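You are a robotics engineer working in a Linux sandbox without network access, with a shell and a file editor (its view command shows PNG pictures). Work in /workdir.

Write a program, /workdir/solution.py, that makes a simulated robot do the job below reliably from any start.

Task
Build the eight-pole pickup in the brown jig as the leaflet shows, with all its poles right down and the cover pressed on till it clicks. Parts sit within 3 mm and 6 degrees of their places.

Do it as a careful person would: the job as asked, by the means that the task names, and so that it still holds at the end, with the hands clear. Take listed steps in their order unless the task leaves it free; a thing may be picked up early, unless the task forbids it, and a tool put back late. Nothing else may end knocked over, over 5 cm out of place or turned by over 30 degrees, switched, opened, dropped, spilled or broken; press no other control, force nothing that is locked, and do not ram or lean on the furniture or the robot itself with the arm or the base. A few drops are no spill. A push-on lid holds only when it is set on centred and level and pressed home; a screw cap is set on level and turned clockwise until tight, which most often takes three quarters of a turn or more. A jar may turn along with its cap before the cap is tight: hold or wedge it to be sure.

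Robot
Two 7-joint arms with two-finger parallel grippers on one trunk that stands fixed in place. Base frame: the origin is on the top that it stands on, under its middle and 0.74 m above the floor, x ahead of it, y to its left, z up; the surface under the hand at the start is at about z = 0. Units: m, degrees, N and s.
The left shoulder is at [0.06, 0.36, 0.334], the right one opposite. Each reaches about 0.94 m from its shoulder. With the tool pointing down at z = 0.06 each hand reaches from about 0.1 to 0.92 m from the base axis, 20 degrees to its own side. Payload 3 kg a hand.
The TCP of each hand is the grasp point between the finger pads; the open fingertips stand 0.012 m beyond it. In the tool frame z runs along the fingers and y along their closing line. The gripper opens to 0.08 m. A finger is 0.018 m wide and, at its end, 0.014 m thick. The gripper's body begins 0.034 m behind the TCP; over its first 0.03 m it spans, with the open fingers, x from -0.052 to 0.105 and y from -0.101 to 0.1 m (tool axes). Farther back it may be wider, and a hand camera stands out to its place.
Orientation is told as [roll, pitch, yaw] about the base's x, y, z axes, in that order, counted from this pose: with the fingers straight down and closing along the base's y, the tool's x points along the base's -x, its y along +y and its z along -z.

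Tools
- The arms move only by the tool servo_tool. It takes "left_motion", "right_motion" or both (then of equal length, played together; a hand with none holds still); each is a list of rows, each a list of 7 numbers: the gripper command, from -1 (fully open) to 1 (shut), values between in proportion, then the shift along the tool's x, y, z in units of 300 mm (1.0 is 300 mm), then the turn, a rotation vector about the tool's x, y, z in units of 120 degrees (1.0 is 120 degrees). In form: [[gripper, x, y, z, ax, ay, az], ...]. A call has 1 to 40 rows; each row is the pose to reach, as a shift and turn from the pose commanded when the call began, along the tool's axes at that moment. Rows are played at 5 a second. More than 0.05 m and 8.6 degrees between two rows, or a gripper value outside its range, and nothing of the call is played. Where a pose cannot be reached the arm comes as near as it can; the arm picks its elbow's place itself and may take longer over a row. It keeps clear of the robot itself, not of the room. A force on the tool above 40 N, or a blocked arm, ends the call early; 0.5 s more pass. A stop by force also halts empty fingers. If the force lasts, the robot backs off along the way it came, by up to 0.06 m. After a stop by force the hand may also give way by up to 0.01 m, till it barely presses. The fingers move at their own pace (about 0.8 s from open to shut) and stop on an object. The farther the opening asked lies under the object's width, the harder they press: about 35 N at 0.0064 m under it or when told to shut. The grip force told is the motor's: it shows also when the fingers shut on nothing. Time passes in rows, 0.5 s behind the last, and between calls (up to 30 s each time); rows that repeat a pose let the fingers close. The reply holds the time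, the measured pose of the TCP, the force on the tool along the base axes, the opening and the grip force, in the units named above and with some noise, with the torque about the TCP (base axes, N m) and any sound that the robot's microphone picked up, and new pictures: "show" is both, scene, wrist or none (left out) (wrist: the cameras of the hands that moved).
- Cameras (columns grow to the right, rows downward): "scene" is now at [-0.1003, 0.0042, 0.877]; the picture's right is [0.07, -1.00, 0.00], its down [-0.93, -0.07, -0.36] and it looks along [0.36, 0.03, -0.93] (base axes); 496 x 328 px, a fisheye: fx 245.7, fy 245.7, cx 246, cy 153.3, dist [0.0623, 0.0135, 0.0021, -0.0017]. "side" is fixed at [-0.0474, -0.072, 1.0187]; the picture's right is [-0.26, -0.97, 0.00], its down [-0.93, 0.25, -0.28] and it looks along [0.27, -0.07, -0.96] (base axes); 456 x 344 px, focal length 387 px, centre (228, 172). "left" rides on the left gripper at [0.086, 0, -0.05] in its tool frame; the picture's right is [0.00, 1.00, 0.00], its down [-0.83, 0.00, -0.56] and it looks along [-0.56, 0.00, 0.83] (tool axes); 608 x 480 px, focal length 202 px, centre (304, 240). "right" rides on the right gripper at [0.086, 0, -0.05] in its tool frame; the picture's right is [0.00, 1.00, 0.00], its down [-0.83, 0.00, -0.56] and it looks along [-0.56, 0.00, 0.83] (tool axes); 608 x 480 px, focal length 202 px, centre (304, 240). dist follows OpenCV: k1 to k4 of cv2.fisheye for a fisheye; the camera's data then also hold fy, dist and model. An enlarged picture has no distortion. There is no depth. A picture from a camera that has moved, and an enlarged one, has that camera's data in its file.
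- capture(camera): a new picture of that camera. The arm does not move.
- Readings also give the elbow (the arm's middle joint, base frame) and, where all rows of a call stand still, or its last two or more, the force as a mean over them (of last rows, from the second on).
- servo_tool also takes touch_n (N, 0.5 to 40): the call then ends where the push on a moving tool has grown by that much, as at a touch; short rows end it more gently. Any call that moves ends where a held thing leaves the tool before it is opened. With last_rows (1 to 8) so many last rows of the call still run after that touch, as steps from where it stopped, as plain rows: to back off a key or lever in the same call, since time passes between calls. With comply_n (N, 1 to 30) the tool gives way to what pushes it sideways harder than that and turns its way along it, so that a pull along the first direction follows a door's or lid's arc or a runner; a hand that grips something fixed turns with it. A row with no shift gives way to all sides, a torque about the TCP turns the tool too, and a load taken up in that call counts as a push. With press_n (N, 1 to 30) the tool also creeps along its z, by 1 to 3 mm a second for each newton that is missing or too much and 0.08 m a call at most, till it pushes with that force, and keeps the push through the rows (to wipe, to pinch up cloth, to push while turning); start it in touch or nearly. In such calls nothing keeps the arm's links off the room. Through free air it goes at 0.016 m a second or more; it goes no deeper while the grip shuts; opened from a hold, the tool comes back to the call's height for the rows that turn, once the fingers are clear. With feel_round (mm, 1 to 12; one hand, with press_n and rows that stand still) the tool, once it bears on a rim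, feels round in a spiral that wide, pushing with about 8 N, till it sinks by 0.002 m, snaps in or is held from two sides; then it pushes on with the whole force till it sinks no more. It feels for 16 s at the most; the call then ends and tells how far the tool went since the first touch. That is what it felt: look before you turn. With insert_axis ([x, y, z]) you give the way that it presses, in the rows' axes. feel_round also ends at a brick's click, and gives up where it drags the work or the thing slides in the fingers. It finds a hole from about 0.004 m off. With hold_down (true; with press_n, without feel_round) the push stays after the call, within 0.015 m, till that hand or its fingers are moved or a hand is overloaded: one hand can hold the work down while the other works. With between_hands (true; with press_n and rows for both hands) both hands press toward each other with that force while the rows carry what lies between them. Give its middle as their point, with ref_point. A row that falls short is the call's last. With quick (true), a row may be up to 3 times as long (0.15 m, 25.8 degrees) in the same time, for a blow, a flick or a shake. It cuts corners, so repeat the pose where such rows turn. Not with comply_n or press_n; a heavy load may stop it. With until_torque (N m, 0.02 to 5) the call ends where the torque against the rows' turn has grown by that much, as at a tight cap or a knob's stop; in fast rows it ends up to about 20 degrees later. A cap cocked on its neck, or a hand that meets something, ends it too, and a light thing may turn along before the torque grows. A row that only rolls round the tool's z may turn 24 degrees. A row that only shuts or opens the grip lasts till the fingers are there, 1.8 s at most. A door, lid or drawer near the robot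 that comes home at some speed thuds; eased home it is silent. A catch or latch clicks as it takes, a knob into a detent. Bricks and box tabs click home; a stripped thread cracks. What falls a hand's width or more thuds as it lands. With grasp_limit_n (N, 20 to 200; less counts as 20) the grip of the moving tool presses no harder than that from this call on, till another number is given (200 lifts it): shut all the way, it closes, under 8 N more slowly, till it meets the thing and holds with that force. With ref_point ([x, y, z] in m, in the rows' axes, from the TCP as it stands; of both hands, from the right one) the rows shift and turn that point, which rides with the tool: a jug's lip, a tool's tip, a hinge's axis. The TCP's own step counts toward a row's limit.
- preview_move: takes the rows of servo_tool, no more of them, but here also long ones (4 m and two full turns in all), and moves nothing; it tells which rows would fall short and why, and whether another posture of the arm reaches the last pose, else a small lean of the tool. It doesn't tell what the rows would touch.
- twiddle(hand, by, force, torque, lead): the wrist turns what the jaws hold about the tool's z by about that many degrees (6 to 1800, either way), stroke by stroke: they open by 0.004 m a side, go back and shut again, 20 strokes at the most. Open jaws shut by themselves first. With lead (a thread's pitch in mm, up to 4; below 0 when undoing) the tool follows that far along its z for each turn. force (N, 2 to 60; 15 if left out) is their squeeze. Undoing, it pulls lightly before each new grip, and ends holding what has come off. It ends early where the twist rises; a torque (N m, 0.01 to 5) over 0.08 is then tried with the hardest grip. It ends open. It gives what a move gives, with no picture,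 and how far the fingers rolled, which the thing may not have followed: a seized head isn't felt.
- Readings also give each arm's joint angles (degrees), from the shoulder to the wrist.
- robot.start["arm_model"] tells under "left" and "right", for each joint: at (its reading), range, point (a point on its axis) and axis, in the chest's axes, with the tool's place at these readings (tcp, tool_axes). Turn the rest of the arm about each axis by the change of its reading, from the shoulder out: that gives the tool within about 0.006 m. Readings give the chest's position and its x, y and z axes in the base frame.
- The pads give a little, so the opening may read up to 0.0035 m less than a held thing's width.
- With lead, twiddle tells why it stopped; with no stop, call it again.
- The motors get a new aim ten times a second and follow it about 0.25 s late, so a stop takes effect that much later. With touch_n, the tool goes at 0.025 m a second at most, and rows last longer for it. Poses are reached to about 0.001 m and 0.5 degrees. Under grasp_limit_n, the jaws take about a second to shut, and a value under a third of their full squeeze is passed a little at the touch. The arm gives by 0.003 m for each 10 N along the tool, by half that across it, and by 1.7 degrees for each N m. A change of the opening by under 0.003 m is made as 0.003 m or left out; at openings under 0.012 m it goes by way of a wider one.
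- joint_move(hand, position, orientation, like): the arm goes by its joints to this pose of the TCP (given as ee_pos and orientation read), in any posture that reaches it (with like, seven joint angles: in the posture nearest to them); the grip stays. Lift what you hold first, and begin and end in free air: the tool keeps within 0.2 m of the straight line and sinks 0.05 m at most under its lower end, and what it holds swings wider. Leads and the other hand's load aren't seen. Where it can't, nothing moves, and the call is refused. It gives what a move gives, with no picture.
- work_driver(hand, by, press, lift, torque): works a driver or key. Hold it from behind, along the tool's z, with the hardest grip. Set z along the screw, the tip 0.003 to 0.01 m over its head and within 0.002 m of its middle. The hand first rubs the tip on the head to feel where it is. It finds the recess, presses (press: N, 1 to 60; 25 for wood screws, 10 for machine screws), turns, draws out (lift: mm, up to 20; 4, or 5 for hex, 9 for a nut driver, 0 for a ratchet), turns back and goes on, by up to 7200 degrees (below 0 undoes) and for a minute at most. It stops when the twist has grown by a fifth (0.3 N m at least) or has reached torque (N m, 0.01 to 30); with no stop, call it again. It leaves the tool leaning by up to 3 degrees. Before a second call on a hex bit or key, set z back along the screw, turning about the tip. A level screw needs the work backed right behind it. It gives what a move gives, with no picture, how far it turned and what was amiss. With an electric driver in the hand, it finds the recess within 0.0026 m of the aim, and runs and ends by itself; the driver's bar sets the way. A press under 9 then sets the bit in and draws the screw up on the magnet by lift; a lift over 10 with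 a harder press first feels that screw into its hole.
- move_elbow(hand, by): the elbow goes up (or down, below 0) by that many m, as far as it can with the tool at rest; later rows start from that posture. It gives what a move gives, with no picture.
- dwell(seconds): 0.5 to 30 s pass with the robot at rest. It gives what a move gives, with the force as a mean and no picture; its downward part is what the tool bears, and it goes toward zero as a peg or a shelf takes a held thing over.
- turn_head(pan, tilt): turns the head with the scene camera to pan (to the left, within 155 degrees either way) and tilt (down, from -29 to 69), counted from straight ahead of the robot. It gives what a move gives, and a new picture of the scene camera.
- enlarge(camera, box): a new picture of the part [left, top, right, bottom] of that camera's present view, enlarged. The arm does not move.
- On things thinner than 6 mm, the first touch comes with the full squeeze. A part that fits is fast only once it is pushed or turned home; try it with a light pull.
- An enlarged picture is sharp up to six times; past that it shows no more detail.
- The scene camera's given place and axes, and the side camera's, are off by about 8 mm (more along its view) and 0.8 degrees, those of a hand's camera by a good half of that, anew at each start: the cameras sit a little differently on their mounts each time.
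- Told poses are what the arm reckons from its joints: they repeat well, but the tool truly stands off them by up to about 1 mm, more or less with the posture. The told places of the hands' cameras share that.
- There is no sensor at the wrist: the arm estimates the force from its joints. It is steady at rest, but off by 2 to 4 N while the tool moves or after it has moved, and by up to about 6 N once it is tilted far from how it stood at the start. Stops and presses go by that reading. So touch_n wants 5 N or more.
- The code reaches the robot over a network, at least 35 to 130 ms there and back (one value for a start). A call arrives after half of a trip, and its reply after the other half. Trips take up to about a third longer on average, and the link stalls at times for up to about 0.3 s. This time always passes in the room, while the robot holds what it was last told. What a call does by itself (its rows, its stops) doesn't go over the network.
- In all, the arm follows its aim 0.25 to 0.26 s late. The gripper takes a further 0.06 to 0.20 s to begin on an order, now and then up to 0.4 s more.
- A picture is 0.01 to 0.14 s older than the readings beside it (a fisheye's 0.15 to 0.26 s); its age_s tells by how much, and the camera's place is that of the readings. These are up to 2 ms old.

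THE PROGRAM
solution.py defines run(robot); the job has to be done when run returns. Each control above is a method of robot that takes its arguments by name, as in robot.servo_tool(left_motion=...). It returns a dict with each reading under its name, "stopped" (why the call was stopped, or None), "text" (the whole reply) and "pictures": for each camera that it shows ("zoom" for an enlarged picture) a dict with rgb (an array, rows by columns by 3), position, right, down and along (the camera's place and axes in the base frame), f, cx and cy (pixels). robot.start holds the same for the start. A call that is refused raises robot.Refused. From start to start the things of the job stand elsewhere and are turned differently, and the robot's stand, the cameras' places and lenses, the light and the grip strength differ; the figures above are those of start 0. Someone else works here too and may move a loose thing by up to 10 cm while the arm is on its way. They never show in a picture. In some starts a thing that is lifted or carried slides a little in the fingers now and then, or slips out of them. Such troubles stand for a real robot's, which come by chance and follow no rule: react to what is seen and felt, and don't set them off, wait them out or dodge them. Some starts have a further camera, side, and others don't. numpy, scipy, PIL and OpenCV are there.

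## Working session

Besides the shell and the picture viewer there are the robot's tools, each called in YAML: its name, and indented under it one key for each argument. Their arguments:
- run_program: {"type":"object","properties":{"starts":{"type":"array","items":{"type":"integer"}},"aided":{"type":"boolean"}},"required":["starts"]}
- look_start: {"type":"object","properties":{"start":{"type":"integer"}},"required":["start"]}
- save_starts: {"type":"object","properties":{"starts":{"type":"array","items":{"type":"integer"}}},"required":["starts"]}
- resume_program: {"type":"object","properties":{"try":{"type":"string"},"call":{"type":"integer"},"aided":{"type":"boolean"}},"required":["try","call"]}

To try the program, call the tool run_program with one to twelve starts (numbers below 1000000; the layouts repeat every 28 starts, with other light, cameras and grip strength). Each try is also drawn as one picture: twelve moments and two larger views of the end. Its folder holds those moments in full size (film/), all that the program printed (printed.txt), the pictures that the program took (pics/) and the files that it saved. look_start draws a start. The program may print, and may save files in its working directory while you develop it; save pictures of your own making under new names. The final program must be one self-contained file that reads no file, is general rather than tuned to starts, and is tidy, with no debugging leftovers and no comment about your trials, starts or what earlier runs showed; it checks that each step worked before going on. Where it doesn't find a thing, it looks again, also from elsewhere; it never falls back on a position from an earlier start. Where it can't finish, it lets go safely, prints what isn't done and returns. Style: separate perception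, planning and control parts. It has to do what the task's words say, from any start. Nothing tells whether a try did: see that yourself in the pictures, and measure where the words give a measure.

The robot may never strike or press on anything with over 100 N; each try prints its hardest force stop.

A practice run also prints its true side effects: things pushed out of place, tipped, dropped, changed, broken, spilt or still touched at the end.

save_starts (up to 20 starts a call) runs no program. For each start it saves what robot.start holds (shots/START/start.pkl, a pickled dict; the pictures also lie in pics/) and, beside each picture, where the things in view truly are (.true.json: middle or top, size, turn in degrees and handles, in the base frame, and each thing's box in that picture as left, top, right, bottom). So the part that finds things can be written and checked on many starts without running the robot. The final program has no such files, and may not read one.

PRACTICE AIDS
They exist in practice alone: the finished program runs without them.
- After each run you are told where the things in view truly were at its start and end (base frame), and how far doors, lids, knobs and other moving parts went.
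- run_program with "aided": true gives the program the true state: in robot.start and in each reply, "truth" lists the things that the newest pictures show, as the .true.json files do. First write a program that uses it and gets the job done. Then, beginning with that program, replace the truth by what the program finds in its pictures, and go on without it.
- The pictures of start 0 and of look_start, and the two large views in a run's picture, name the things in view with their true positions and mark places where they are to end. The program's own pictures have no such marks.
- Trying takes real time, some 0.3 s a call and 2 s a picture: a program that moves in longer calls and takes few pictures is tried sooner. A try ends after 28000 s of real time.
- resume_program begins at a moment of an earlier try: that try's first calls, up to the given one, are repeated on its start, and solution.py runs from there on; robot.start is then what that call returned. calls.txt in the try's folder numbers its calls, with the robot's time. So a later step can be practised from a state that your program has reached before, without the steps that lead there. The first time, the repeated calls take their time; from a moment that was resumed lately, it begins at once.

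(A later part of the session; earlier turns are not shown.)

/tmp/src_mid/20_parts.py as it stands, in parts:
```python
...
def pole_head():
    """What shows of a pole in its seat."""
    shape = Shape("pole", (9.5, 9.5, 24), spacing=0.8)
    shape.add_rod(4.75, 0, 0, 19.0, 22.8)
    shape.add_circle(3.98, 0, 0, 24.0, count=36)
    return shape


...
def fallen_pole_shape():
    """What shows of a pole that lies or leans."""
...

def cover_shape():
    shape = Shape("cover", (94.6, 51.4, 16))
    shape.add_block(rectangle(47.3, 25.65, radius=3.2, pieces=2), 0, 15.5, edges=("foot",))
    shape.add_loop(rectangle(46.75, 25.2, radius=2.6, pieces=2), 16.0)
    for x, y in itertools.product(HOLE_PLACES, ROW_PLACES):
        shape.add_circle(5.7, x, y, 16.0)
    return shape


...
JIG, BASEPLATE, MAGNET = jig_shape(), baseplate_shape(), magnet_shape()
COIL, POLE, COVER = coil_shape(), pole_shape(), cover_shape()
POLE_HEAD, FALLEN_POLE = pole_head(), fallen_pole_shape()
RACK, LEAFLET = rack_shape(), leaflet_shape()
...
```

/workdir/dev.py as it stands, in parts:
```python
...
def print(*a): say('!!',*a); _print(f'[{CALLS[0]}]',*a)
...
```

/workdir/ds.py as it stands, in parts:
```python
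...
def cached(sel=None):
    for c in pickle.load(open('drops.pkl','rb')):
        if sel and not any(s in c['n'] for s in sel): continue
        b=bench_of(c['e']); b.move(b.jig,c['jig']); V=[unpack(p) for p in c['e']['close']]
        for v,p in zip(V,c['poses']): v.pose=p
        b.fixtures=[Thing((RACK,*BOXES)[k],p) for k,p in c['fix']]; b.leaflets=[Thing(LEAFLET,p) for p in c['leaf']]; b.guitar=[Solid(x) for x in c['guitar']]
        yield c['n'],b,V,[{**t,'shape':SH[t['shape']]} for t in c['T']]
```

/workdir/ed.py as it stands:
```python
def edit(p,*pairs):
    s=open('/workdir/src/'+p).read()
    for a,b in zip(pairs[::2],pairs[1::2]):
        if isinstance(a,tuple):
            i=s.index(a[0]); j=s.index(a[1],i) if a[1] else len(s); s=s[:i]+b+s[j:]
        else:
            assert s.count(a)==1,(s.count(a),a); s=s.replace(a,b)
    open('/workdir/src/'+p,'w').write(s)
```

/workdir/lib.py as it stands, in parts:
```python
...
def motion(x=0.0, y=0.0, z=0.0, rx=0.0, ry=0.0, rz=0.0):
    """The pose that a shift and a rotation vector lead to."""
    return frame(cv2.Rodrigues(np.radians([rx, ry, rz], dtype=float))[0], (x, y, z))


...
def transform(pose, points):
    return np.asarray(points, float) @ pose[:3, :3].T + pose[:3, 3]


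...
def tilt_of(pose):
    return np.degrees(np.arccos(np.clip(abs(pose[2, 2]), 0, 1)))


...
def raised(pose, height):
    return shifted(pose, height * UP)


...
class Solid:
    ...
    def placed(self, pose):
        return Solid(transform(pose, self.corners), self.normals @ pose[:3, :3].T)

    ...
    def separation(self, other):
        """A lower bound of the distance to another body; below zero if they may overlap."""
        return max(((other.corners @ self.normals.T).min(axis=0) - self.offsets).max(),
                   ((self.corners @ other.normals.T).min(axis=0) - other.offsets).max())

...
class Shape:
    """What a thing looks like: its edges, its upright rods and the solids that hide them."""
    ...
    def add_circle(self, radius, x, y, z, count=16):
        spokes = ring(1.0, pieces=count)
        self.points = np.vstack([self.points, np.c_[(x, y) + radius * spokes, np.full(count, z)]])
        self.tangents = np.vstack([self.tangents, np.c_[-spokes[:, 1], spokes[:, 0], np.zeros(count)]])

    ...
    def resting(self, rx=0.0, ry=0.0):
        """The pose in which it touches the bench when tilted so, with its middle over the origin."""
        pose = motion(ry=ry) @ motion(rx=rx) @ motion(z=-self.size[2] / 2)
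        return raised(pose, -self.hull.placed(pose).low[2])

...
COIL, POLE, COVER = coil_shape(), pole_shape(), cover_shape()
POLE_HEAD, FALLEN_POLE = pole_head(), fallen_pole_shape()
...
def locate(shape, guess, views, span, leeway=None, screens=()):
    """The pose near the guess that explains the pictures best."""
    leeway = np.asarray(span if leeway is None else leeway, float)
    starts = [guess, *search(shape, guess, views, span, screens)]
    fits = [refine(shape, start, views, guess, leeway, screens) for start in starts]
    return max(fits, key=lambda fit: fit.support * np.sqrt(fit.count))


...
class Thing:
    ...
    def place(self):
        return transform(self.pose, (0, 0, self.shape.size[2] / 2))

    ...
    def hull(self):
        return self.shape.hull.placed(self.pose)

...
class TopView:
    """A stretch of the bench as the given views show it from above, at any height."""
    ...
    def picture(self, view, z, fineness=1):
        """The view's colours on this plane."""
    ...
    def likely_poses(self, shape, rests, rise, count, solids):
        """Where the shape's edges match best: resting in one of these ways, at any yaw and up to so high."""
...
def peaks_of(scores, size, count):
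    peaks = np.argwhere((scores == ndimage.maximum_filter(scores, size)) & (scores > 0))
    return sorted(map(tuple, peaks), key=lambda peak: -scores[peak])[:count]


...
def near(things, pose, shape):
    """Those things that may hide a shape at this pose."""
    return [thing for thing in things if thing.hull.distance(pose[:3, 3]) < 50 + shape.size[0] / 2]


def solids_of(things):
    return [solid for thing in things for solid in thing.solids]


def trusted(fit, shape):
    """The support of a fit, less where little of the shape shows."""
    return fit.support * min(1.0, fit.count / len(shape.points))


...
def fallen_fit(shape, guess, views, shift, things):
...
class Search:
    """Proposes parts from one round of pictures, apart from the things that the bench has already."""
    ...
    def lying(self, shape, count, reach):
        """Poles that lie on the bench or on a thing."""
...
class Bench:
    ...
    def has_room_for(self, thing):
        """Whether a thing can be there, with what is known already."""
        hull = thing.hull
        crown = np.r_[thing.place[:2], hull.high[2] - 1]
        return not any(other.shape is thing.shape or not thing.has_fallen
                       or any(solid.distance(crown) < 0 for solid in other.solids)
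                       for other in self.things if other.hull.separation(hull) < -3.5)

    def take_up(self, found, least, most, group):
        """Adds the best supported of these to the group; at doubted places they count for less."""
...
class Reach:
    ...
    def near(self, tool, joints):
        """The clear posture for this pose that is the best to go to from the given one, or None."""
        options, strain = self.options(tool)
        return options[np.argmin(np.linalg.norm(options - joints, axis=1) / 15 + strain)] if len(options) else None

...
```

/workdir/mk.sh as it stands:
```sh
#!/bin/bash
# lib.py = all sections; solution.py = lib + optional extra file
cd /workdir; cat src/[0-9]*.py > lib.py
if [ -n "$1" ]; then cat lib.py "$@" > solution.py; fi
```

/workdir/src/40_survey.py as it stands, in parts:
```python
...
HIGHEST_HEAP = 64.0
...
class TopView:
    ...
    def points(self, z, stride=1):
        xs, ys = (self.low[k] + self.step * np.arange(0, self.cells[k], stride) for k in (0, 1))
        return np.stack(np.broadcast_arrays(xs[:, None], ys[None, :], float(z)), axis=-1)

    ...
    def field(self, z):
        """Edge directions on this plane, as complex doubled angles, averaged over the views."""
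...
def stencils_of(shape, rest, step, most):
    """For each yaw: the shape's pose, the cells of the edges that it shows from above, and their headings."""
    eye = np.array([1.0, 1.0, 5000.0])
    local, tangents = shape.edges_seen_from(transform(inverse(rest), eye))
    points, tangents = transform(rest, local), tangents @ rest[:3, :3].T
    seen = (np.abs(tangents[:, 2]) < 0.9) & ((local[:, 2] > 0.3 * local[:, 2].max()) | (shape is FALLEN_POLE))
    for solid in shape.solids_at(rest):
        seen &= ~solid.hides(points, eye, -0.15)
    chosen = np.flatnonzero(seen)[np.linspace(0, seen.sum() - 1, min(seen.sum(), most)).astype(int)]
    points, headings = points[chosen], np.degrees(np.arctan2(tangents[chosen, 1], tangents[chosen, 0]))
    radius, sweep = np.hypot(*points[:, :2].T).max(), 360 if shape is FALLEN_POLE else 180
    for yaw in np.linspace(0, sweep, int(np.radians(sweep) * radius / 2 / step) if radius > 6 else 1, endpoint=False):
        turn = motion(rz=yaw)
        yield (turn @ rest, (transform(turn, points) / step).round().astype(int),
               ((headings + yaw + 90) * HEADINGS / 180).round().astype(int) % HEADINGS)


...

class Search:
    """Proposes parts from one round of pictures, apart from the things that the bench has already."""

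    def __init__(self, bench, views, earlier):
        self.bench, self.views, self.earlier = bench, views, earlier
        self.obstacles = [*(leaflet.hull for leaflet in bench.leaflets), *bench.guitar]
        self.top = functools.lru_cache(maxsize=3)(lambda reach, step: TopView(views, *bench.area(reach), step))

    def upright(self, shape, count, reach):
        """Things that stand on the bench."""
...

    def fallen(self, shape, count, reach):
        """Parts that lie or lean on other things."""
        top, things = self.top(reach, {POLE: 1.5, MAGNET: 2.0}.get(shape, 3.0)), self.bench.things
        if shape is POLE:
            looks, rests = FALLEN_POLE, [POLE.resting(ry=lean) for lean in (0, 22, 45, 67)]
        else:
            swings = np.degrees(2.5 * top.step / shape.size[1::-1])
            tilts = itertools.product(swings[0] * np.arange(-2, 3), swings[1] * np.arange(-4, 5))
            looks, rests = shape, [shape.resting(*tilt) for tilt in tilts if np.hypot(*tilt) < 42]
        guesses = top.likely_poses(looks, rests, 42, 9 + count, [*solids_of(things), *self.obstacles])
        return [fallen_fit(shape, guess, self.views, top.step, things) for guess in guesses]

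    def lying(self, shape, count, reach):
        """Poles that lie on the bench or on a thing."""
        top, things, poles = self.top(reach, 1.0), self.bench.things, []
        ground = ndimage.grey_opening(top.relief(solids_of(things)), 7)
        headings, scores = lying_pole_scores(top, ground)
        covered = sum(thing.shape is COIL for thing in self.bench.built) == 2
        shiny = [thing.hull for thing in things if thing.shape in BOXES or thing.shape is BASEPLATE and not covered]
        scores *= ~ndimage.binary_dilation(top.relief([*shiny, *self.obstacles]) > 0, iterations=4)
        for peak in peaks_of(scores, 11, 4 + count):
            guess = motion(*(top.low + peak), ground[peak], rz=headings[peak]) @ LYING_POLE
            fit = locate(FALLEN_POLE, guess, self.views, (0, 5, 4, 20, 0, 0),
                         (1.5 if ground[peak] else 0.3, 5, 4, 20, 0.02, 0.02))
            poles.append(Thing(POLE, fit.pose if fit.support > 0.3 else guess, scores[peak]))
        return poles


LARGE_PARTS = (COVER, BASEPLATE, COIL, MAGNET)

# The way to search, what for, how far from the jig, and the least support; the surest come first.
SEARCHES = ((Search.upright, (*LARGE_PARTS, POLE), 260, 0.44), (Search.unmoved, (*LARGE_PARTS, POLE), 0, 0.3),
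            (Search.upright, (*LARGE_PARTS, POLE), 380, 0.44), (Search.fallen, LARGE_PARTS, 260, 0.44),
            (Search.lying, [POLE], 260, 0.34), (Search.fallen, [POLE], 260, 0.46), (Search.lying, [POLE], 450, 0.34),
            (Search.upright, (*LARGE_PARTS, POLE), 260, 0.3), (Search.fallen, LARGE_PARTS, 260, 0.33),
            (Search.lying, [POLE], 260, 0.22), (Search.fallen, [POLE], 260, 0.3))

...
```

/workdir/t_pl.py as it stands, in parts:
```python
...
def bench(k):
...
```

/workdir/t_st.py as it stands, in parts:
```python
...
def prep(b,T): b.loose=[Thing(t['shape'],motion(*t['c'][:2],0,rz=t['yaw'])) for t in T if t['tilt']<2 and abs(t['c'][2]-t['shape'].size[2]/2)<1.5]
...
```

View /workdir/v/a.png

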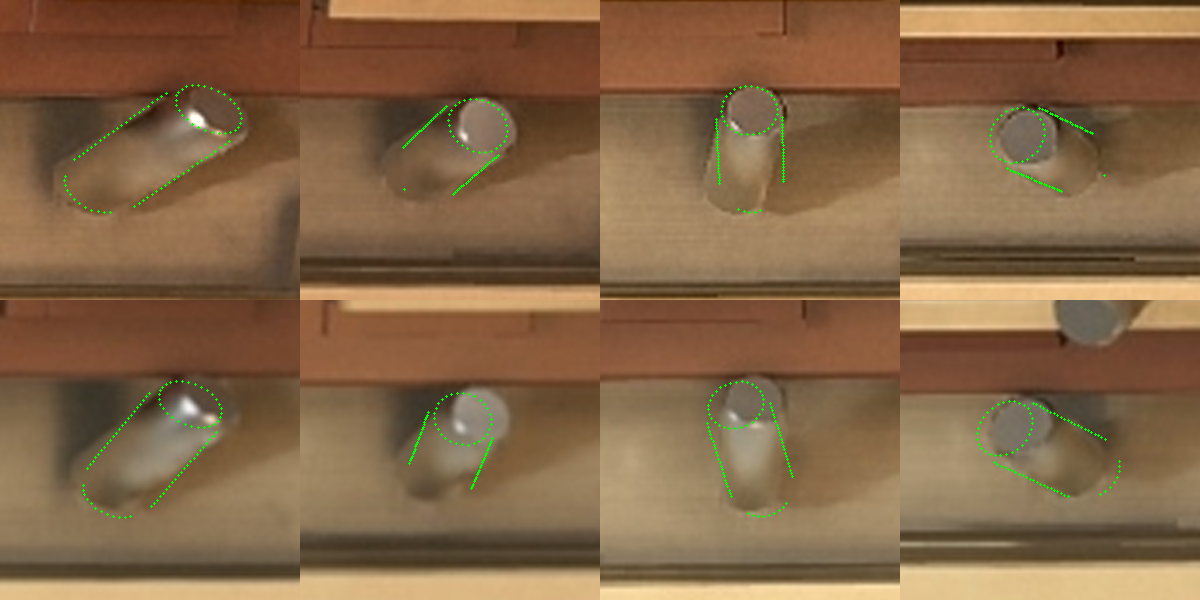

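```bash
cd /workdir; cat > t_ln.py <<'EOF'
from t_st import *
import lib
def grey_spots(top,solids,count):
    relief,levels=top.relief(solids),np.arange(14,62,3)
    shown=[top.shown(v,20) for v in top.views]; vol=[]
    for z in levels:
        G=[]
        for v in top.views:
            c=np.log(np.float32(top.picture(v,z))+12); g=c[...,2]-c[...,0]
            G.append(cv2.GaussianBlur(g,(0,0),1.6/top.step)-cv2.morphologyEx(cv2.GaussianBlur(g,(0,0),1.6/top.step),cv2.MORPH_OPEN,np.ones((9,9))))
        G=np.where(shown,G,np.nan); G=np.sort(np.nan_to_num(G,nan=9),axis=0)
        s=(G[0]+G[1])/2*(G[1]<5)
        vol.append(s*(z>ndimage.maximum_filter(relief,3)+3))
    vol=np.array(vol); P=peaks_of(vol,(9,7,7),count)
    return [(np.r_[top.low+top.step*np.array(p[1:]),levels[p[0]]],vol[p]) for p in P]
for n,b,V,T in cached(sys.argv[1:]):
    prep(b,T); S=Search(b,V,[])
    odd=[t for t in T if t['shape'] is POLE and all(np.linalg.norm(x.place-t['c'])>4 for x in b.built+b.loose)]
    b.take_up(S.lying(POLE,4,260),0.34,4,b.loose)
    L=[t for t in odd if all(np.linalg.norm(x.place-t['c'])>4 for x in b.loose)]
    print(n,[(t['c'].round().tolist(),t['tilt'],t['yaw']) for t in L]); t0=time.time()
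    for p,s in grey_spots(S.top(260,1.5),[*solids_of(b.things),*S.obstacles],8): print('   ',p,round(float(s),2),'OK' if L and min(np.linalg.norm(t['c']-p) for t in L)<15 else '')
    print(time.time()-t0)
EOF
OMP_NUM_THREADS=1 python t_ln.py 34a 46a 44a 37a
```

```text
34a [([338.0, -171.0, 28.0], 0, 137.0), ([373.0, -216.0, 12.0], 139, 97.0)]
    [ 266.   -454.92   41.  ] 0.43 
    [ 209.   -454.92   41.  ] 0.4 
    [ 336.5  -172.92   38.  ] 0.39 OK
    [ 183.5  -453.42   41.  ] 0.36 
    [ 233.   -454.92   41.  ] 0.35 
    [270.5   64.08  50.  ] 0.33 
    [  90.5  -222.42   26.  ] 0.26 
    [ 248.   -454.92   44.  ] 0.22 
0.4166758060455322
37a [([327.0, -206.0, 21.0], 90, -84.0)]
    [ 318.5  -207.46   20.  ] 0.8 OK
    [ 336.5  -204.46   20.  ] 0.68 OK
    [ 264.5  -454.96   41.  ] 0.39 
    [ 50.   -28.96  20.  ] 0.34 
    [ 183.5  -448.96   41.  ] 0.33 
    [ 204.5  -448.96   41.  ] 0.27 
    [ 237.5  -358.96   47.  ] 0.27 
    [ 242.   -373.96   32.  ] 0.26 
0.4045872688293457
44a [([320.0, -219.0, 46.0], 0, -102.0)]
    [ 266.   -452.33   41.  ] 0.52 
    [ 209.   -453.83   41.  ] 0.41 
    [ 233.   -455.33   41.  ] 0.4 
    [270.5   63.67  50.  ] 0.36 
    [ 185.   -452.33   41.  ] 0.29 
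    [236.    63.67  56.  ] 0.19 
    [ 341.   -240.83   38.  ] 0.19 
    [ 294.5  -138.83   23.  ] 0.18 
0.42505407333374023
46a [([375.0, -220.0, 11.0], 133, -85.0), ([337.0, -193.0, 28.0], 0, 136.0)]
    [ 321.5  -171.64   29.  ] 0.56 
    [ 264.5  -455.14   41.  ] 0.47 
    [ 336.5  -194.14   38.  ] 0.43 OK
    [ 185.   -447.64   41.  ] 0.43 
    [ 320.   -204.64   35.  ] 0.41 
    [ 201.5  -447.64   41.  ] 0.39 
    [ 324.5  -203.14   59.  ] 0.35 
    [ 50.   -18.64  14.  ] 0.3 
0.413189172744751
```

```bash
cd /workdir; cat > t_ln.py <<'EOF'
from t_st import *
import lib
END2=Shape("pole",POLE.size,3.0); END2.add_circle(4.2,0,0,24.0,count=36); END2.hull=POLE.hull; END2.rods=FALLEN_POLE.rods
for n,b,V,T in cached(sys.argv[1:]):
    prep(b,T); S=Search(b,V,[])
    odd=[t for t in T if t['shape'] is POLE and all(np.linalg.norm(x.place-t['c'])>4 for x in b.built+b.loose)]
    b.take_up(S.lying(POLE,4,260),0.34,4,b.loose)
    L=[t for t in odd if all(np.linalg.norm(x.place-t['c'])>4 for x in b.loose)]
    print(n,[(t['c'].round().tolist(),t['tilt'],t['yaw']) for t in L])
    for sh,rise in ((FALLEN_POLE,42),(END2,42),(FALLEN_POLE,1),(END2,1)):
        keep=lib.FALLEN_POLE; lib.FALLEN_POLE=sh; t0=time.time()
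        G=S.top(260,1.5).likely_poses(sh,[POLE.resting(ry=l) for l in ((0,25,47) if rise>1 else (25,38,50,65))],rise,400,[*solids_of(b.things),*S.obstacles]); lib.FALLEN_POLE=keep
        print(f' {rise} {time.time()-t0:.0f}s')
        for k,g in enumerate(G):
            if min(np.linalg.norm(t['c']-Thing(POLE,g).place) for t in L)<8: t0=time.time(); f=fallen_fit(POLE,g,V,1.5,b.things); print('   ',k,Thing(POLE,g).place.round(),round(tilt_of(g)),'->',f.place.round(),round(tilt_of(f.pose)),round(f.support,2),b.has_room_for(f),f'{time.time()-t0:.2f}s')
EOF
OMP_NUM_THREADS=1 python t_ln.py 34a 46a
```

```text
34a [([338.0, -171.0, 28.0], 0, 137.0), ([373.0, -216.0, 12.0], 139, 97.0)]
 42 9s
    16 [ 342. -170.   29.] 25 -> [ 341. -171.   29.] 18 0.41 True 0.74s
    24 [ 338. -171.   27.] 0 -> [ 338. -171.   28.] 2 0.66 True 0.19s
    111 [ 334. -173.   26.] 25 -> [ 334. -172.   29.] 16 0.4 True 0.19s
 42 2s
    6 [ 342. -173.   29.] 25 -> [ 341. -171.   29.] 18 0.41 True 0.21s
    15 [ 338. -171.   27.] 0 -> [ 338. -171.   28.] 2 0.66 True 0.20s
    286 [ 374. -218.   13.] 47 -> [ 373. -217.   12.] 41 0.66 True 0.21s
 1 0s
    327 [ 371. -212.   12.] 38 -> [ 373. -214.   11.] 36 0.55 True 0.23s
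    361 [ 368. -219.   13.] 25 -> [ 369. -218.   10.] 21 0.43 True 0.19s
 1 0s
    188 [ 372. -218.   12.] 38 -> [ 373. -217.   12.] 41 0.66 True 0.22s
    248 [ 371. -222.    9.] 65 -> [ 371. -219.    9.] 64 0.4 True 0.19s
46a [([375.0, -220.0, 11.0], 133, -85.0), ([337.0, -193.0, 28.0], 0, 136.0)]
 42 9s
    1 [ 342. -193.   26.] 25 -> [ 340. -194.   29.] 20 0.47 True 0.71s
    3 [ 336. -193.   27.] 0 -> [ 336. -193.   28.] 0 0.75 True 0.17s
    20 [ 332. -191.   28.] 25 -> [ 335. -193.   28.] 8 0.52 True 0.22s
    247 [ 372. -220.   15.] 47 -> [ 374. -220.   11.] 47 0.58 True 0.22s
 42 2s
    3 [ 341. -190.   28.] 25 -> [ 341. -191.   29.] 24 0.42 True 0.17s
    4 [ 336. -193.   27.] 0 -> [ 336. -193.   28.] 0 0.75 True 0.17s
    5 [ 340. -197.   26.] 25 -> [ 339. -196.   29.] 18 0.49 True 0.18s
    27 [ 332. -191.   28.] 25 -> [ 335. -193.   28.] 8 0.52 True 0.17s
    135 [ 372. -220.   15.] 47 -> [ 374. -220.   11.] 47 0.58 True 0.23s
 1 0s
    136 [ 372. -218.   12.] 38 -> [ 374. -220.   11.] 47 0.58 True 0.31s
    216 [ 377. -227.    9.] 65 -> [ 377. -227.    9.] 80 0.27 True 0.31s
 1 1s
    99 [ 377. -215.    9.] 65 -> [ 378. -216.    8.] 78 0.27 True 0.31s
    144 [ 372. -220.   12.] 38 -> [ 374. -220.   11.] 47 0.58 True 0.34s
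```

```bash
cd /workdir; cat > t_ln.py <<'EOF'
from t_st import *
import lib
END2=Shape("pole",POLE.size,2.4); END2.add_circle(3.98,0,0,24.0,count=40); END2.hull=POLE.hull; END2.rods=FALLEN_POLE.rods
for n,b,V,T in cached(sys.argv[1:]):
    prep(b,T); S=Search(b,V,[])
    odd=[t for t in T if t['shape'] is POLE and all(np.linalg.norm(x.place-t['c'])>4 for x in b.built+b.loose)]
    b.take_up(S.lying(POLE,4,260),0.34,4,b.loose)
    L=[t for t in odd if all(np.linalg.norm(x.place-t['c'])>4 for x in b.loose)]
    print(n,[(t['c'].round().tolist(),t['tilt'],t['yaw']) for t in L]); sol=solids_of(b.things)
    for sh,rise in ((FALLEN_POLE,42),(END2,42)):
        keep=lib.FALLEN_POLE; lib.FALLEN_POLE=sh; t0=time.time()
        G=S.top(260,1.5).likely_poses(sh,[POLE.resting(ry=l) for l in (0,25,47,68)],rise,1000,[*sol,*S.obstacles]); lib.FALLEN_POLE=keep
        G=[g for g in G if any(s.separation(POLE.hull.placed(g))<2.5 for s in solids_of(near(b.things,g,POLE)))]
        print(f' {rise} {len(G)} {time.time()-t0:.0f}s'); bad=[]
        for k,g in enumerate(G):
            f=fallen_fit(POLE,g,V,1.5,b.things)
            if min(np.linalg.norm(t['c']-f.place) for t in L)<7: print('   ',k,Thing(POLE,g).place.round(),round(tilt_of(g)),'->',f.place.round(),round(tilt_of(f.pose)),round(f.support,2),b.has_room_for(f))
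            elif b.has_room_for(f): bad.append((round(f.support,2),f.place.round().tolist()))
        print('    bad',sorted(bad)[::-1][:4],f'{time.time()-t0:.0f}s')
EOF
export OMP_NUM_THREADS=1; (python t_ln.py 34a 44a > /tmp/o1 2>&1 &  python t_ln.py 46a 37a > /tmp/o2 2>&1; wait); cat /tmp/o1 /tmp/o2
```

```text
34a [([338.0, -171.0, 28.0], 0, 137.0), ([373.0, -216.0, 12.0], 139, 97.0)]
 42 200 11s
    11 [ 342. -170.   29.] 25 -> [ 341. -171.   29.] 18 0.41 True
    15 [ 338. -171.   27.] 0 -> [ 338. -171.   28.] 2 0.66 True
    47 [ 334. -173.   26.] 25 -> [ 334. -172.   29.] 16 0.4 True
    bad [(0.58, [454.0, -197.0, 6.0]), (0.57, [317.0, -84.0, 12.0]), (0.48, [408.0, -311.0, 8.0]), (0.47, [258.0, -440.0, 36.0])] 44s
 42 217 4s
    26 [ 378. -218.   16.] 68 -> [ 377. -219.   17.] 73 0.3 True
    63 [ 341. -167.   28.] 25 -> [ 339. -169.   29.] 12 0.61 True
    64 [ 342. -173.   29.] 25 -> [ 341. -171.   29.] 18 0.41 True
    109 [ 334. -173.   26.] 25 -> [ 334. -172.   29.] 16 0.4 True
    bad [(0.62, [319.0, -60.0, 12.0]), (0.59, [447.0, -258.0, 4.0]), (0.57, [332.0, -182.0, 17.0]), (0.56, [454.0, -197.0, 6.0])] 39s
44a [([320.0, -219.0, 46.0], 0, -102.0)]
 42 152 10s
    0 [ 320. -218.   45.] 0 -> [ 320. -219.   46.] 0 0.51 True
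    bad [(0.73, [193.0, -443.0, 33.0]), (0.67, [359.0, -84.0, 12.0]), (0.64, [353.0, -129.0, 10.0]), (0.56, [453.0, -198.0, 8.0])] 38s
 42 215 3s
    0 [ 322. -214.   46.] 25 -> [ 320. -219.   46.] 1 0.52 True
    1 [ 320. -218.   45.] 0 -> [ 320. -219.   46.] 0 0.51 True
    bad [(0.74, [447.0, -271.0, 3.0]), (0.7, [447.0, -292.0, 3.0]), (0.64, [353.0, -129.0, 10.0]), (0.57, [447.0, -258.0, 4.0])] 40s
37a [([327.0, -206.0, 21.0], 90, -84.0)]
 42 191 11s
    0 [ 328. -206.   22.] 68 -> [ 326. -206.   21.] 90 0.72 True
    bad [(0.56, [331.0, -235.0, 17.0]), (0.54, [332.0, -155.0, 16.0]), (0.53, [452.0, -197.0, 8.0]), (0.52, [447.0, -269.0, 3.0])] 43s
 42 223 4s
    0 [ 329. -204.   22.] 68 -> [ 331. -205.   21.] 90 0.54 True
    bad [(0.63, [446.0, -246.0, 4.0]), (0.59, [447.0, -239.0, 3.0]), (0.56, [453.0, -197.0, 8.0]), (0.54, [332.0, -155.0, 17.0])] 41s
46a [([375.0, -220.0, 11.0], 133, -85.0), ([337.0, -193.0, 28.0], 0, 136.0)]
 42 214 10s
    1 [ 342. -193.   26.] 25 -> [ 340. -194.   29.] 20 0.47 True
    3 [ 336. -193.   27.] 0 -> [ 336. -193.   28.] 0 0.75 True
    19 [ 332. -191.   28.] 25 -> [ 335. -193.   28.] 8 0.52 True
    134 [ 372. -220.   15.] 47 -> [ 374. -220.   11.] 47 0.58 True
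    bad [(0.56, [447.0, -237.0, 3.0]), (0.54, [292.0, -142.0, 11.0]), (0.52, [368.0, -109.0, 12.0]), (0.51, [193.0, -438.0, 37.0])] 48s
 42 238 3s
    5 [ 341. -190.   28.] 25 -> [ 341. -191.   29.] 24 0.42 True
    17 [ 340. -197.   26.] 25 -> [ 339. -196.   29.] 18 0.49 True
    53 [ 377. -218.   18.] 68 -> [ 378. -218.   16.] 74 0.3 True
    bad [(0.68, [446.0, -238.0, 3.0]), (0.61, [257.0, -442.0, 35.0]), (0.6, [351.0, -143.0, 11.0]), (0.56, [413.0, -270.0, 4.0])] 41s
```

```bash
cd /workdir; cat > t_ln.py <<'EOF'
from t_st import *
import lib
END=Shape("pole",POLE.size,2.4); END.add_circle(3.98,0,0,24.0,count=40); END.hull=POLE.hull
for n,b,V,T in cached(sys.argv[1:]):
    prep(b,T); S=Search(b,V,[])
    odd=[t for t in T if t['shape'] is POLE and all(np.linalg.norm(x.place-t['c'])>4 for x in b.built+b.loose)]
    b.take_up(S.lying(POLE,4,260),0.34,4,b.loose)
    L=[t for t in odd if all(np.linalg.norm(x.place-t['c'])>4 for x in b.loose)]
    print(n,[(t['c'].round().tolist(),t['tilt'],t['yaw']) for t in L]); sol=solids_of(b.things)
    for sh,step,leans in ((END,1.0,(0,30,47)),(END,1.5,(0,30,47)),(END,1.0,(0,))):
        keep=lib.FALLEN_POLE; lib.FALLEN_POLE=sh; t0=time.time(); c=b.jig.place[:2]
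        top=TopView(V,c-(130,160),c+(110,160),step)
        G=top.likely_poses(sh,[raised(POLE.resting(ry=l),-8*(len(leans)==1)) for l in leans],42,300,[*sol,*S.obstacles]); lib.FALLEN_POLE=keep
        print(f' {step} {len(G)} {time.time()-t0:.0f}s'); bad=[]
        for k,g in enumerate(G[:100]):
            f=locate(END,g,V,(1,1,1,0,0,0),(2,2,2,3,3,.02),solids_of(near(b.things,g,POLE))); p=transform(f.pose,(0,0,24)); s=trusted(f,END)
            if min(np.linalg.norm(t['c']-p) for t in L)<14: print('   ',k,p.round(),round(tilt_of(g)),round(s,2))
            else: bad.append((round(s,2),p.round().tolist()))
        print('    bad',sorted(bad)[::-1][:4],f'{time.time()-t0:.0f}s')
EOF
export OMP_NUM_THREADS=1; (python t_ln.py 34a 44a > /tmp/o1 2>&1 &  python t_ln.py 46a > /tmp/o2 2>&1; wait); cat /tmp/o1 /tmp/o2
```

```text
34a [([338.0, -171.0, 28.0], 0, 137.0), ([373.0, -216.0, 12.0], 139, 97.0)]
 1.0 300 7s
    0 [ 338. -171.   40.] 30 0.53
    1 [ 337. -172.   40.] 0 0.67
    10 [ 346. -175.   25.] 47 0.44
    14 [ 365. -215.   21.] 47 0.66
    20 [ 366. -215.   21.] 47 0.65
    bad [(0.6, [346.0, -210.0, 19.0]), (0.54, [390.0, -348.0, 25.0]), (0.53, [346.0, -205.0, 20.0]), (0.52, [390.0, -348.0, 25.0])] 10s
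 1.5 300 2s
    0 [ 338. -171.   39.] 47 0.45
    9 [ 337. -172.   41.] 30 0.61
    18 [ 338. -172.   40.] 0 0.68
    41 [ 338. -172.   38.] 30 0.46
    88 [ 379. -208.   19.] 47 0.25
    bad [(0.6, [346.0, -205.0, 20.0]), (0.54, [390.0, -348.0, 25.0]), (0.54, [390.0, -348.0, 24.0]), (0.5, [353.0, -259.0, 22.0])] 5s
 1.0 300 5s
    0 [ 337. -172.   40.] 0 0.67
    3 [ 366. -216.   21.] 0 0.47
    98 [ 366. -224.   18.] 0 0.33
    bad [(0.39, [351.0, -271.0, 34.0]), (0.38, [350.0, -256.0, 38.0]), (0.38, [335.0, -238.0, 51.0]), (0.38, [328.0, -166.0, 58.0])] 8s
44a [([320.0, -219.0, 46.0], 0, -102.0)]
 1.0 300 8s
    0 [ 320. -219.   58.] 0 0.76
    1 [ 320. -219.   58.] 30 0.52
    bad [(0.62, [373.0, -267.0, 24.0]), (0.47, [312.0, -166.0, 43.0]), (0.47, [273.0, -235.0, 25.0]), (0.47, [273.0, -236.0, 25.0])] 12s
 1.5 300 2s
    0 [ 320. -219.   58.] 30 0.57
    1 [ 320. -219.   58.] 0 0.76
    bad [(0.62, [373.0, -267.0, 24.0]), (0.49, [373.0, -267.0, 25.0]), (0.47, [373.0, -267.0, 25.0]), (0.46, [273.0, -235.0, 25.0])] 5s
 1.0 300 5s
    0 [ 320. -219.   58.] 0 0.76
    53 [ 312. -226.   53.] 0 0.23
    bad [(0.42, [311.0, -207.0, 56.0]), (0.4, [311.0, -188.0, 53.0]), (0.37, [392.0, -191.0, 39.0]), (0.36, [312.0, -170.0, 53.0])] 8s
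46a [([375.0, -220.0, 11.0], 133, -85.0), ([337.0, -193.0, 28.0], 0, 136.0)]
 1.0 300 8s
    0 [ 336. -193.   40.] 0 0.8
    1 [ 337. -193.   40.] 30 0.68
    33 [ 345. -202.   25.] 47 0.37
    71 [ 365. -218.   20.] 47 0.67
    92 [ 345. -186.   20.] 47 0.52
    bad [(0.69, [278.0, -181.0, 23.0]), (0.63, [236.0, -341.0, 24.0]), (0.61, [236.0, -341.0, 25.0]), (0.6, [197.0, -324.0, 25.0])] 10s
 1.5 300 2s
    0 [ 337. -193.   40.] 30 0.67
    1 [ 337. -193.   40.] 30 0.66
    3 [ 336. -193.   40.] 0 0.8
    6 [ 337. -193.   40.] 30 0.55
    17 [ 337. -193.   39.] 30 0.53
    21 [ 345. -202.   25.] 47 0.36
    87 [ 343. -188.   24.] 47 0.36
    88 [ 343. -188.   24.] 47 0.36
    bad [(0.69, [278.0, -181.0, 24.0]), (0.65, [197.0, -324.0, 24.0]), (0.61, [236.0, -341.0, 24.0]), (0.59, [236.0, -341.0, 25.0])] 5s
 1.0 300 5s
    0 [ 336. -193.   40.] 0 0.8
    21 [ 372. -220.   16.] 0 0.41
    23 [ 365. -218.   19.] 0 0.51
    bad [(0.41, [330.0, -200.0, 57.0]), (0.41, [289.0, -143.0, 35.0]), (0.36, [303.0, -141.0, 49.0]), (0.35, [334.0, -230.0, 51.0])] 8s
```

```bash
cd /workdir; cat > /tmp/e1.py <<'EOF'
from ed import edit
edit('20_parts.py',
'''def cover_shape():''','''def pole_end():
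    shape = Shape("pole", (9.5, 9.5, 24))
    shape.add_circle(3.98, 0, 0, 24.0, count=40)
    return shape


def cover_shape():''',
'POLE_HEAD, FALLEN_POLE = pole_head(), fallen_pole_shape()','POLE_HEAD, POLE_END, FALLEN_POLE = pole_head(), pole_end(), fallen_pole_shape()')
edit('40_survey.py',
'''((local[:, 2] > 0.3 * local[:, 2].max()) | (shape is FALLEN_POLE))''','''(local[:, 2] > 0.3 * local[:, 2].max())''',
'''    radius, sweep = np.hypot(*points[:, :2].T).max(), 360 if shape is FALLEN_POLE else 180
    for yaw in np.linspace(0, sweep, int(np.radians(sweep) * radius / 2 / step) if radius > 6 else 1, endpoint=False):
''','''    radius = np.hypot(*points[:, :2].T).max()
    for yaw in np.linspace(0, 180, int(np.pi * radius / 2 / step) if radius > 6 else 1, endpoint=False):
''',
'''class Search:
''','''def pole_ends(top, solids, count):
    """The centres of those level discs over the solids that are most like the end of a pole."""
    spokes = np.add.outer(np.arange(-6, 7), 1j * np.arange(-6, 7))
    kernel = np.exp(-0.5 * (np.abs(spokes) - 4.1) ** 2 + 2j * np.angle(spokes))
    levels, relief = np.arange(14.0, HIGHEST_HEAP, 2), top.relief(solids)
    scores = np.array([(z > relief + 2) * sum(cv2.filter2D(part(top.field(z)), -1, part(kernel)) for part in (np.real, np.imag))
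                       for z in levels])
    return [np.r_[top.low + peak[1:], levels[peak[0]]] for peak in peaks_of(scores, 7, count)]


class Search:
''',
('    def fallen(self, shape, count, reach):','    def lying(self'),
'''    def fallen(self, shape, count, reach):
        """Flat parts that lie or lean on other things."""
        top, things = self.top(reach, 2.0 if shape is MAGNET else 3.0), self.bench.things
        swings = np.degrees(2.5 * top.step / shape.size[1::-1])
        tilts = itertools.product(swings[0] * np.arange(-2, 3), swings[1] * np.arange(-4, 5))
        rests = [shape.resting(*tilt) for tilt in tilts if np.hypot(*tilt) < 42]
        guesses = top.likely_poses(shape, rests, 42, 9 + count, [*solids_of(things), *self.obstacles])
        return [fallen_fit(shape, guess, self.views, top.step, things) for guess in guesses]

    def leaning(self, shape, count, reach):
        """Poles that lean on a thing or stand on it, found by their upper ends."""
        things, poles = self.bench.things, []

        def end_fit(pose, shift):
            screens = solids_of(near(things, pose, POLE))
            return locate(POLE_END, pose, self.views, (shift, shift, shift, 0, 0, 0), (2, 2, 2, 0.02, 0.02, 0.02), screens)

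        ends = pole_ends(self.top(reach, 1.0), [*solids_of(things), *self.obstacles], 60)
        fits = [end_fit(motion(*end) @ motion(z=-24), 1.0) for end in ends]
        for fit in sorted(fits, key=lambda fit: -trusted(fit, POLE_END))[:3 + count]:
            solids = solids_of(near(things, fit.pose, POLE))
            for heading, lean in [(0, 0), *itertools.product(range(0, 360, 30), (26, 48))]:
                guess = fit.pose @ motion(z=24, rz=heading) @ motion(ry=lean) @ motion(z=-24)
                hull = POLE.hull.placed(guess)
                if not lean or hull.low[2] > -4 and abs(min((hull.separation(solid) for solid in solids), default=9)) < 3.5:
                    pole = fallen_fit(POLE, guess, self.views, 1.5, things)
                    pole.support = min(pole.support, trusted(end_fit(pole.pose, 0.0), POLE_END))
                    poles.append(pole)
        return poles

''',
'(Search.fallen, [POLE], 260, 0.46)','(Search.leaning, [POLE], 260, 0.46)',
'(Search.lying, [POLE], 260, 0.22), (Search.fallen, [POLE], 260, 0.3))','(Search.leaning, [POLE], 260, 0.38), (Search.lying, [POLE], 260, 0.22))')
EOF
PYTHONPATH=. python /tmp/e1.py; ./mk.sh; cat > t_ln.py <<'EOF'
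from t_st import *
for n,b,V,T in cached(sys.argv[1:]):
    prep(b,T); S=Search(b,V,[])
    odd=[t for t in T if t['shape'] is POLE and all(np.linalg.norm(x.place-t['c'])>4 for x in b.built+b.loose)]
    b.take_up(S.lying(POLE,4,260),0.34,4,b.loose)
    L=[t for t in odd if all(np.linalg.norm(x.place-t['c'])>4 for x in b.loose)]
    t0=time.time(); F=[]; b.take_up(S.leaning(POLE,2,260),0.2,1,b.loose)
    F=S.leaning(POLE,2,260)
    print(n,[(t['c'].round().tolist(),t['tilt']) for t in L],[(f.place.round().tolist(),round(tilt_of(f.pose)),round(f.support,2)) for f in [b.loose[-1],*sorted(filter(b.has_room_for,F),key=lambda f:-f.support)[:3]]],f'{(time.time()-t0)/2:.0f}s')
EOF
export OMP_NUM_THREADS=1; (python t_ln.py 34a 44a 23r 35a > /tmp/o1 2>&1 &  python t_ln.py 46a 34b 38a > /tmp/o2 2>&1; wait); cat /tmp/o1 /tmp/o2
```

```text
34a [([338.0, -171.0, 28.0], 0), ([373.0, -216.0, 12.0], 139)] [([338.0, -171.0, 28.0], 2, 0.65)] 13s
35a [([359.0, -280.0, 5.0], 90), ([322.0, -277.0, 5.0], 90)] [([213.0, -441.0, 27.0], 5, 0.45), ([448.0, -265.0, 2.0], 34, 0.42)] 10s
44a [([320.0, -219.0, 46.0], 0)] [([320.0, -219.0, 46.0], 1, 0.54)] 12s
23r [] [([221.0, -276.0, 5.0], 90, np.float32(0.52))] 11s
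34b [([338.0, -171.0, 28.0], 0), ([373.0, -216.0, 12.0], 139)] [([215.0, -441.0, 27.0], 1, 0.48)] 11s
38a [] [([275.0, -314.0, 5.0], 90, np.float32(0.38))] 11s
46a [([375.0, -220.0, 11.0], 133), ([337.0, -193.0, 28.0], 0)] [([336.0, -193.0, 28.0], 0, 0.75)] 12s
```

```bash
cd /workdir; cat > t_ln.py <<'EOF'
from t_st import *
for n,b,V,T in cached(sys.argv[1:]):
    prep(b,T); S=Search(b,V,[])
    odd=[t for t in T if t['shape'] is POLE and all(np.linalg.norm(x.place-t['c'])>4 for x in b.built+b.loose)]
    b.take_up(S.lying(POLE,4,260),0.34,4,b.loose)
    L=[t for t in odd if all(np.linalg.norm(x.place-t['c'])>4 for x in b.loose)]
    print(n,[(t['c'].round().tolist(),t['tilt']) for t in L])
    E=pole_ends(S.top(260,1.0),[*solids_of(b.things),*S.obstacles],400); R=[]
    for k,e in enumerate(E):
        good=min(np.linalg.norm(t['c']-e) for t in L)<14
        if k<60 or good:
            f=locate(POLE_END,motion(*e)@motion(z=-24),V,(1,1,1,0,0,0),(2,2,2,.02,.02,.02),solids_of(near(b.things,motion(*e),POLE))); R.append((round(trusted(f,POLE_END),2),k,e.round().tolist(),good))
    for r in sorted(R)[::-1][:8]+[r for r in R if r[-1]]: print('   ',r)
EOF
export OMP_NUM_THREADS=1; (python t_ln.py 34a  > /tmp/o1 2>&1 &  python t_ln.py 46a > /tmp/o2 2>&1; wait); cat /tmp/o1 /tmp/o2
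```

```text
34a [([338.0, -171.0, 28.0], 0), ([373.0, -216.0, 12.0], 139)]
    (0.84, 9, [142.0, -34.0, 26.0], np.False_)
    (0.66, 10, [338.0, -171.0, 40.0], np.True_)
    (0.66, 7, [389.0, -348.0, 26.0], np.False_)
    (0.63, 28, [227.0, -223.0, 26.0], np.False_)
    (0.55, 12, [354.0, -136.0, 20.0], np.False_)
    (0.52, 27, [91.0, -223.0, 26.0], np.False_)
    (0.51, 20, [294.0, -135.0, 20.0], np.False_)
    (0.48, 36, [353.0, -257.0, 22.0], np.False_)
    (0.66, 10, [338.0, -171.0, 40.0], np.True_)
    (0.44, 40, [366.0, -216.0, 20.0], np.True_)
    (0.31, 122, [374.0, -218.0, 14.0], np.True_)
    (0.33, 379, [366.0, -224.0, 18.0], np.True_)
46a [([375.0, -220.0, 11.0], 133), ([337.0, -193.0, 28.0], 0)]
    (0.79, 4, [336.0, -193.0, 40.0], np.True_)
    (0.79, 2, [236.0, -341.0, 26.0], np.False_)
    (0.78, 1, [198.0, -324.0, 26.0], np.False_)
    (0.73, 34, [278.0, -181.0, 26.0], np.False_)
    (0.67, 43, [303.0, -15.0, 26.0], np.False_)
    (0.55, 45, [204.0, -439.0, 40.0], np.False_)
    (0.52, 26, [294.0, -135.0, 20.0], np.False_)
    (0.51, 18, [353.0, -135.0, 20.0], np.False_)
    (0.79, 4, [336.0, -193.0, 40.0], np.True_)
    (0.39, 48, [374.0, -220.0, 14.0], np.True_)
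    (0.5, 69, [366.0, -218.0, 18.0], np.True_)
    (0.33, 215, [332.0, -195.0, 20.0], np.True_)
    (0.42, 382, [343.0, -188.0, 26.0], np.True_)
```

```bash
cd /workdir; cat > /tmp/e1.py <<'EOF'
from ed import edit
edit('40_survey.py',
'np.arange(14.0, HIGHEST_HEAP, 2), top.relief(solids)','np.arange(14.0, HIGHEST_HEAP, 2), ndimage.maximum_filter(top.relief(solids), 3)',
'(z > relief + 2) * sum(cv2','(z > relief + 3) * sum(cv2',
'*self.obstacles], 60)','*self.obstacles], 100)','[:3 + count]:','[:8 + count]:')
EOF
PYTHONPATH=. python /tmp/e1.py; ./mk.sh; cat > t_ln.py <<'EOF'
from t_st import *
for n,b,V,T in cached(sys.argv[1:]):
    prep(b,T); S=Search(b,V,[])
    odd=[t for t in T if t['shape'] is POLE and all(np.linalg.norm(x.place-t['c'])>4 for x in b.built+b.loose)]
    b.take_up(S.lying(POLE,4,260),0.34,4,b.loose)
    L=[t for t in odd if all(np.linalg.norm(x.place-t['c'])>4 for x in b.loose)]
    t0=time.time(); n0=len(b.loose); b.take_up(S.leaning(POLE,2,260),0.2,4,b.loose)
    print(n,[(t['c'].round().tolist(),t['tilt']) for t in L],[(f.place.round().tolist(),round(tilt_of(f.pose)),round(f.support,2)) for f in b.loose[n0:]],f'{(time.time()-t0):.0f}s')
EOF
export OMP_NUM_THREADS=1; (python t_ln.py 34a 44a 23r 35a 22r 29a > /tmp/o1 2>&1 &  python t_ln.py 46a 34b 38a 46b 25r 39a > /tmp/o2 2>&1; wait); cat /tmp/o1 /tmp/o2
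```

```text
29a [] [([203.0, -443.0, 25.0], 6, 0.55), ([416.0, -234.0, 2.0], 34, 0.51), ([214.0, -439.0, 28.0], 5, 0.47), ([54.0, -261.0, 21.0], 4, 0.26)] 19s
34a [([338.0, -171.0, 28.0], 0), ([373.0, -216.0, 12.0], 139)] [([338.0, -171.0, 28.0], 2, 0.65), ([203.0, -443.0, 25.0], 7, 0.57), ([296.0, -256.0, 10.0], 15, 0.49), ([59.0, -262.0, 28.0], 10, 0.36)] 21s
35a [([359.0, -280.0, 5.0], 90), ([322.0, -277.0, 5.0], 90)] [([203.0, -443.0, 25.0], 5, 0.53), ([213.0, -441.0, 27.0], 5, 0.45), ([503.0, -348.0, 15.0], 11, 0.34), ([58.0, -262.0, 29.0], 9, 0.32)] 17s
44a [([320.0, -219.0, 46.0], 0)] [([320.0, -219.0, 46.0], 1, 0.54), ([215.0, -440.0, 27.0], 4, 0.52), ([313.0, -201.0, 48.0], 33, 0.3), ([308.0, -218.0, 49.0], 31, 0.23)] 32s
22r [] [([215.0, -438.0, 28.0], 2, 0.45), ([329.0, -228.0, 46.0], 6, 0.29), ([339.0, -218.0, 48.0], 28, 0.29), ([314.0, -218.0, 47.0], 22, 0.29)] 22s
23r [] [([339.0, -203.0, 48.0], 34, 0.32), ([311.0, -219.0, 48.0], 30, 0.32), ([313.0, -200.0, 48.0], 33, 0.31), ([304.0, -227.0, 50.0], 25, 0.29)] 25s
34b [([338.0, -171.0, 28.0], 0), ([373.0, -216.0, 12.0], 139)] [([374.0, -217.0, 12.0], 42, 0.63), ([215.0, -441.0, 27.0], 1, 0.48), ([195.0, -441.0, 28.0], 8, 0.48), ([357.0, -151.0, 25.0], 18, 0.35)] 36s
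38a [] [([448.0, -267.0, 3.0], 38, 0.54), ([448.0, -233.0, 2.0], 34, 0.54), ([448.0, -299.0, 2.0], 35, 0.49)] 18s
39a [([404.0, -232.0, 15.0], 90)] [([203.0, -442.0, 25.0], 3, 0.5), ([216.0, -438.0, 28.0], 10, 0.46), ([448.0, -269.0, 3.0], 40, 0.41), ([313.0, -200.0, 48.0], 21, 0.3)] 22s
46a [([375.0, -220.0, 11.0], 133), ([337.0, -193.0, 28.0], 0)] [([336.0, -193.0, 28.0], 0, 0.75), ([374.0, -220.0, 11.0], 47, 0.58), ([202.0, -442.0, 26.0], 7, 0.58), ([334.0, -203.0, 31.0], 15, 0.32)] 20s
46b [([375.0, -220.0, 11.0], 133), ([337.0, -193.0, 28.0], 0)] [([337.0, -193.0, 28.0], 1, 0.66), ([336.0, -234.0, 41.0], 25, 0.43), ([215.0, -437.0, 26.0], 14, 0.43), ([334.0, -207.0, 32.0], 45, 0.39)] 20s
25r [] [([340.0, -205.0, 51.0], 33, 0.33), ([328.0, -199.0, 53.0], 16, 0.31), ([59.0, -258.0, 36.0], 9, 0.28)] 19s
```

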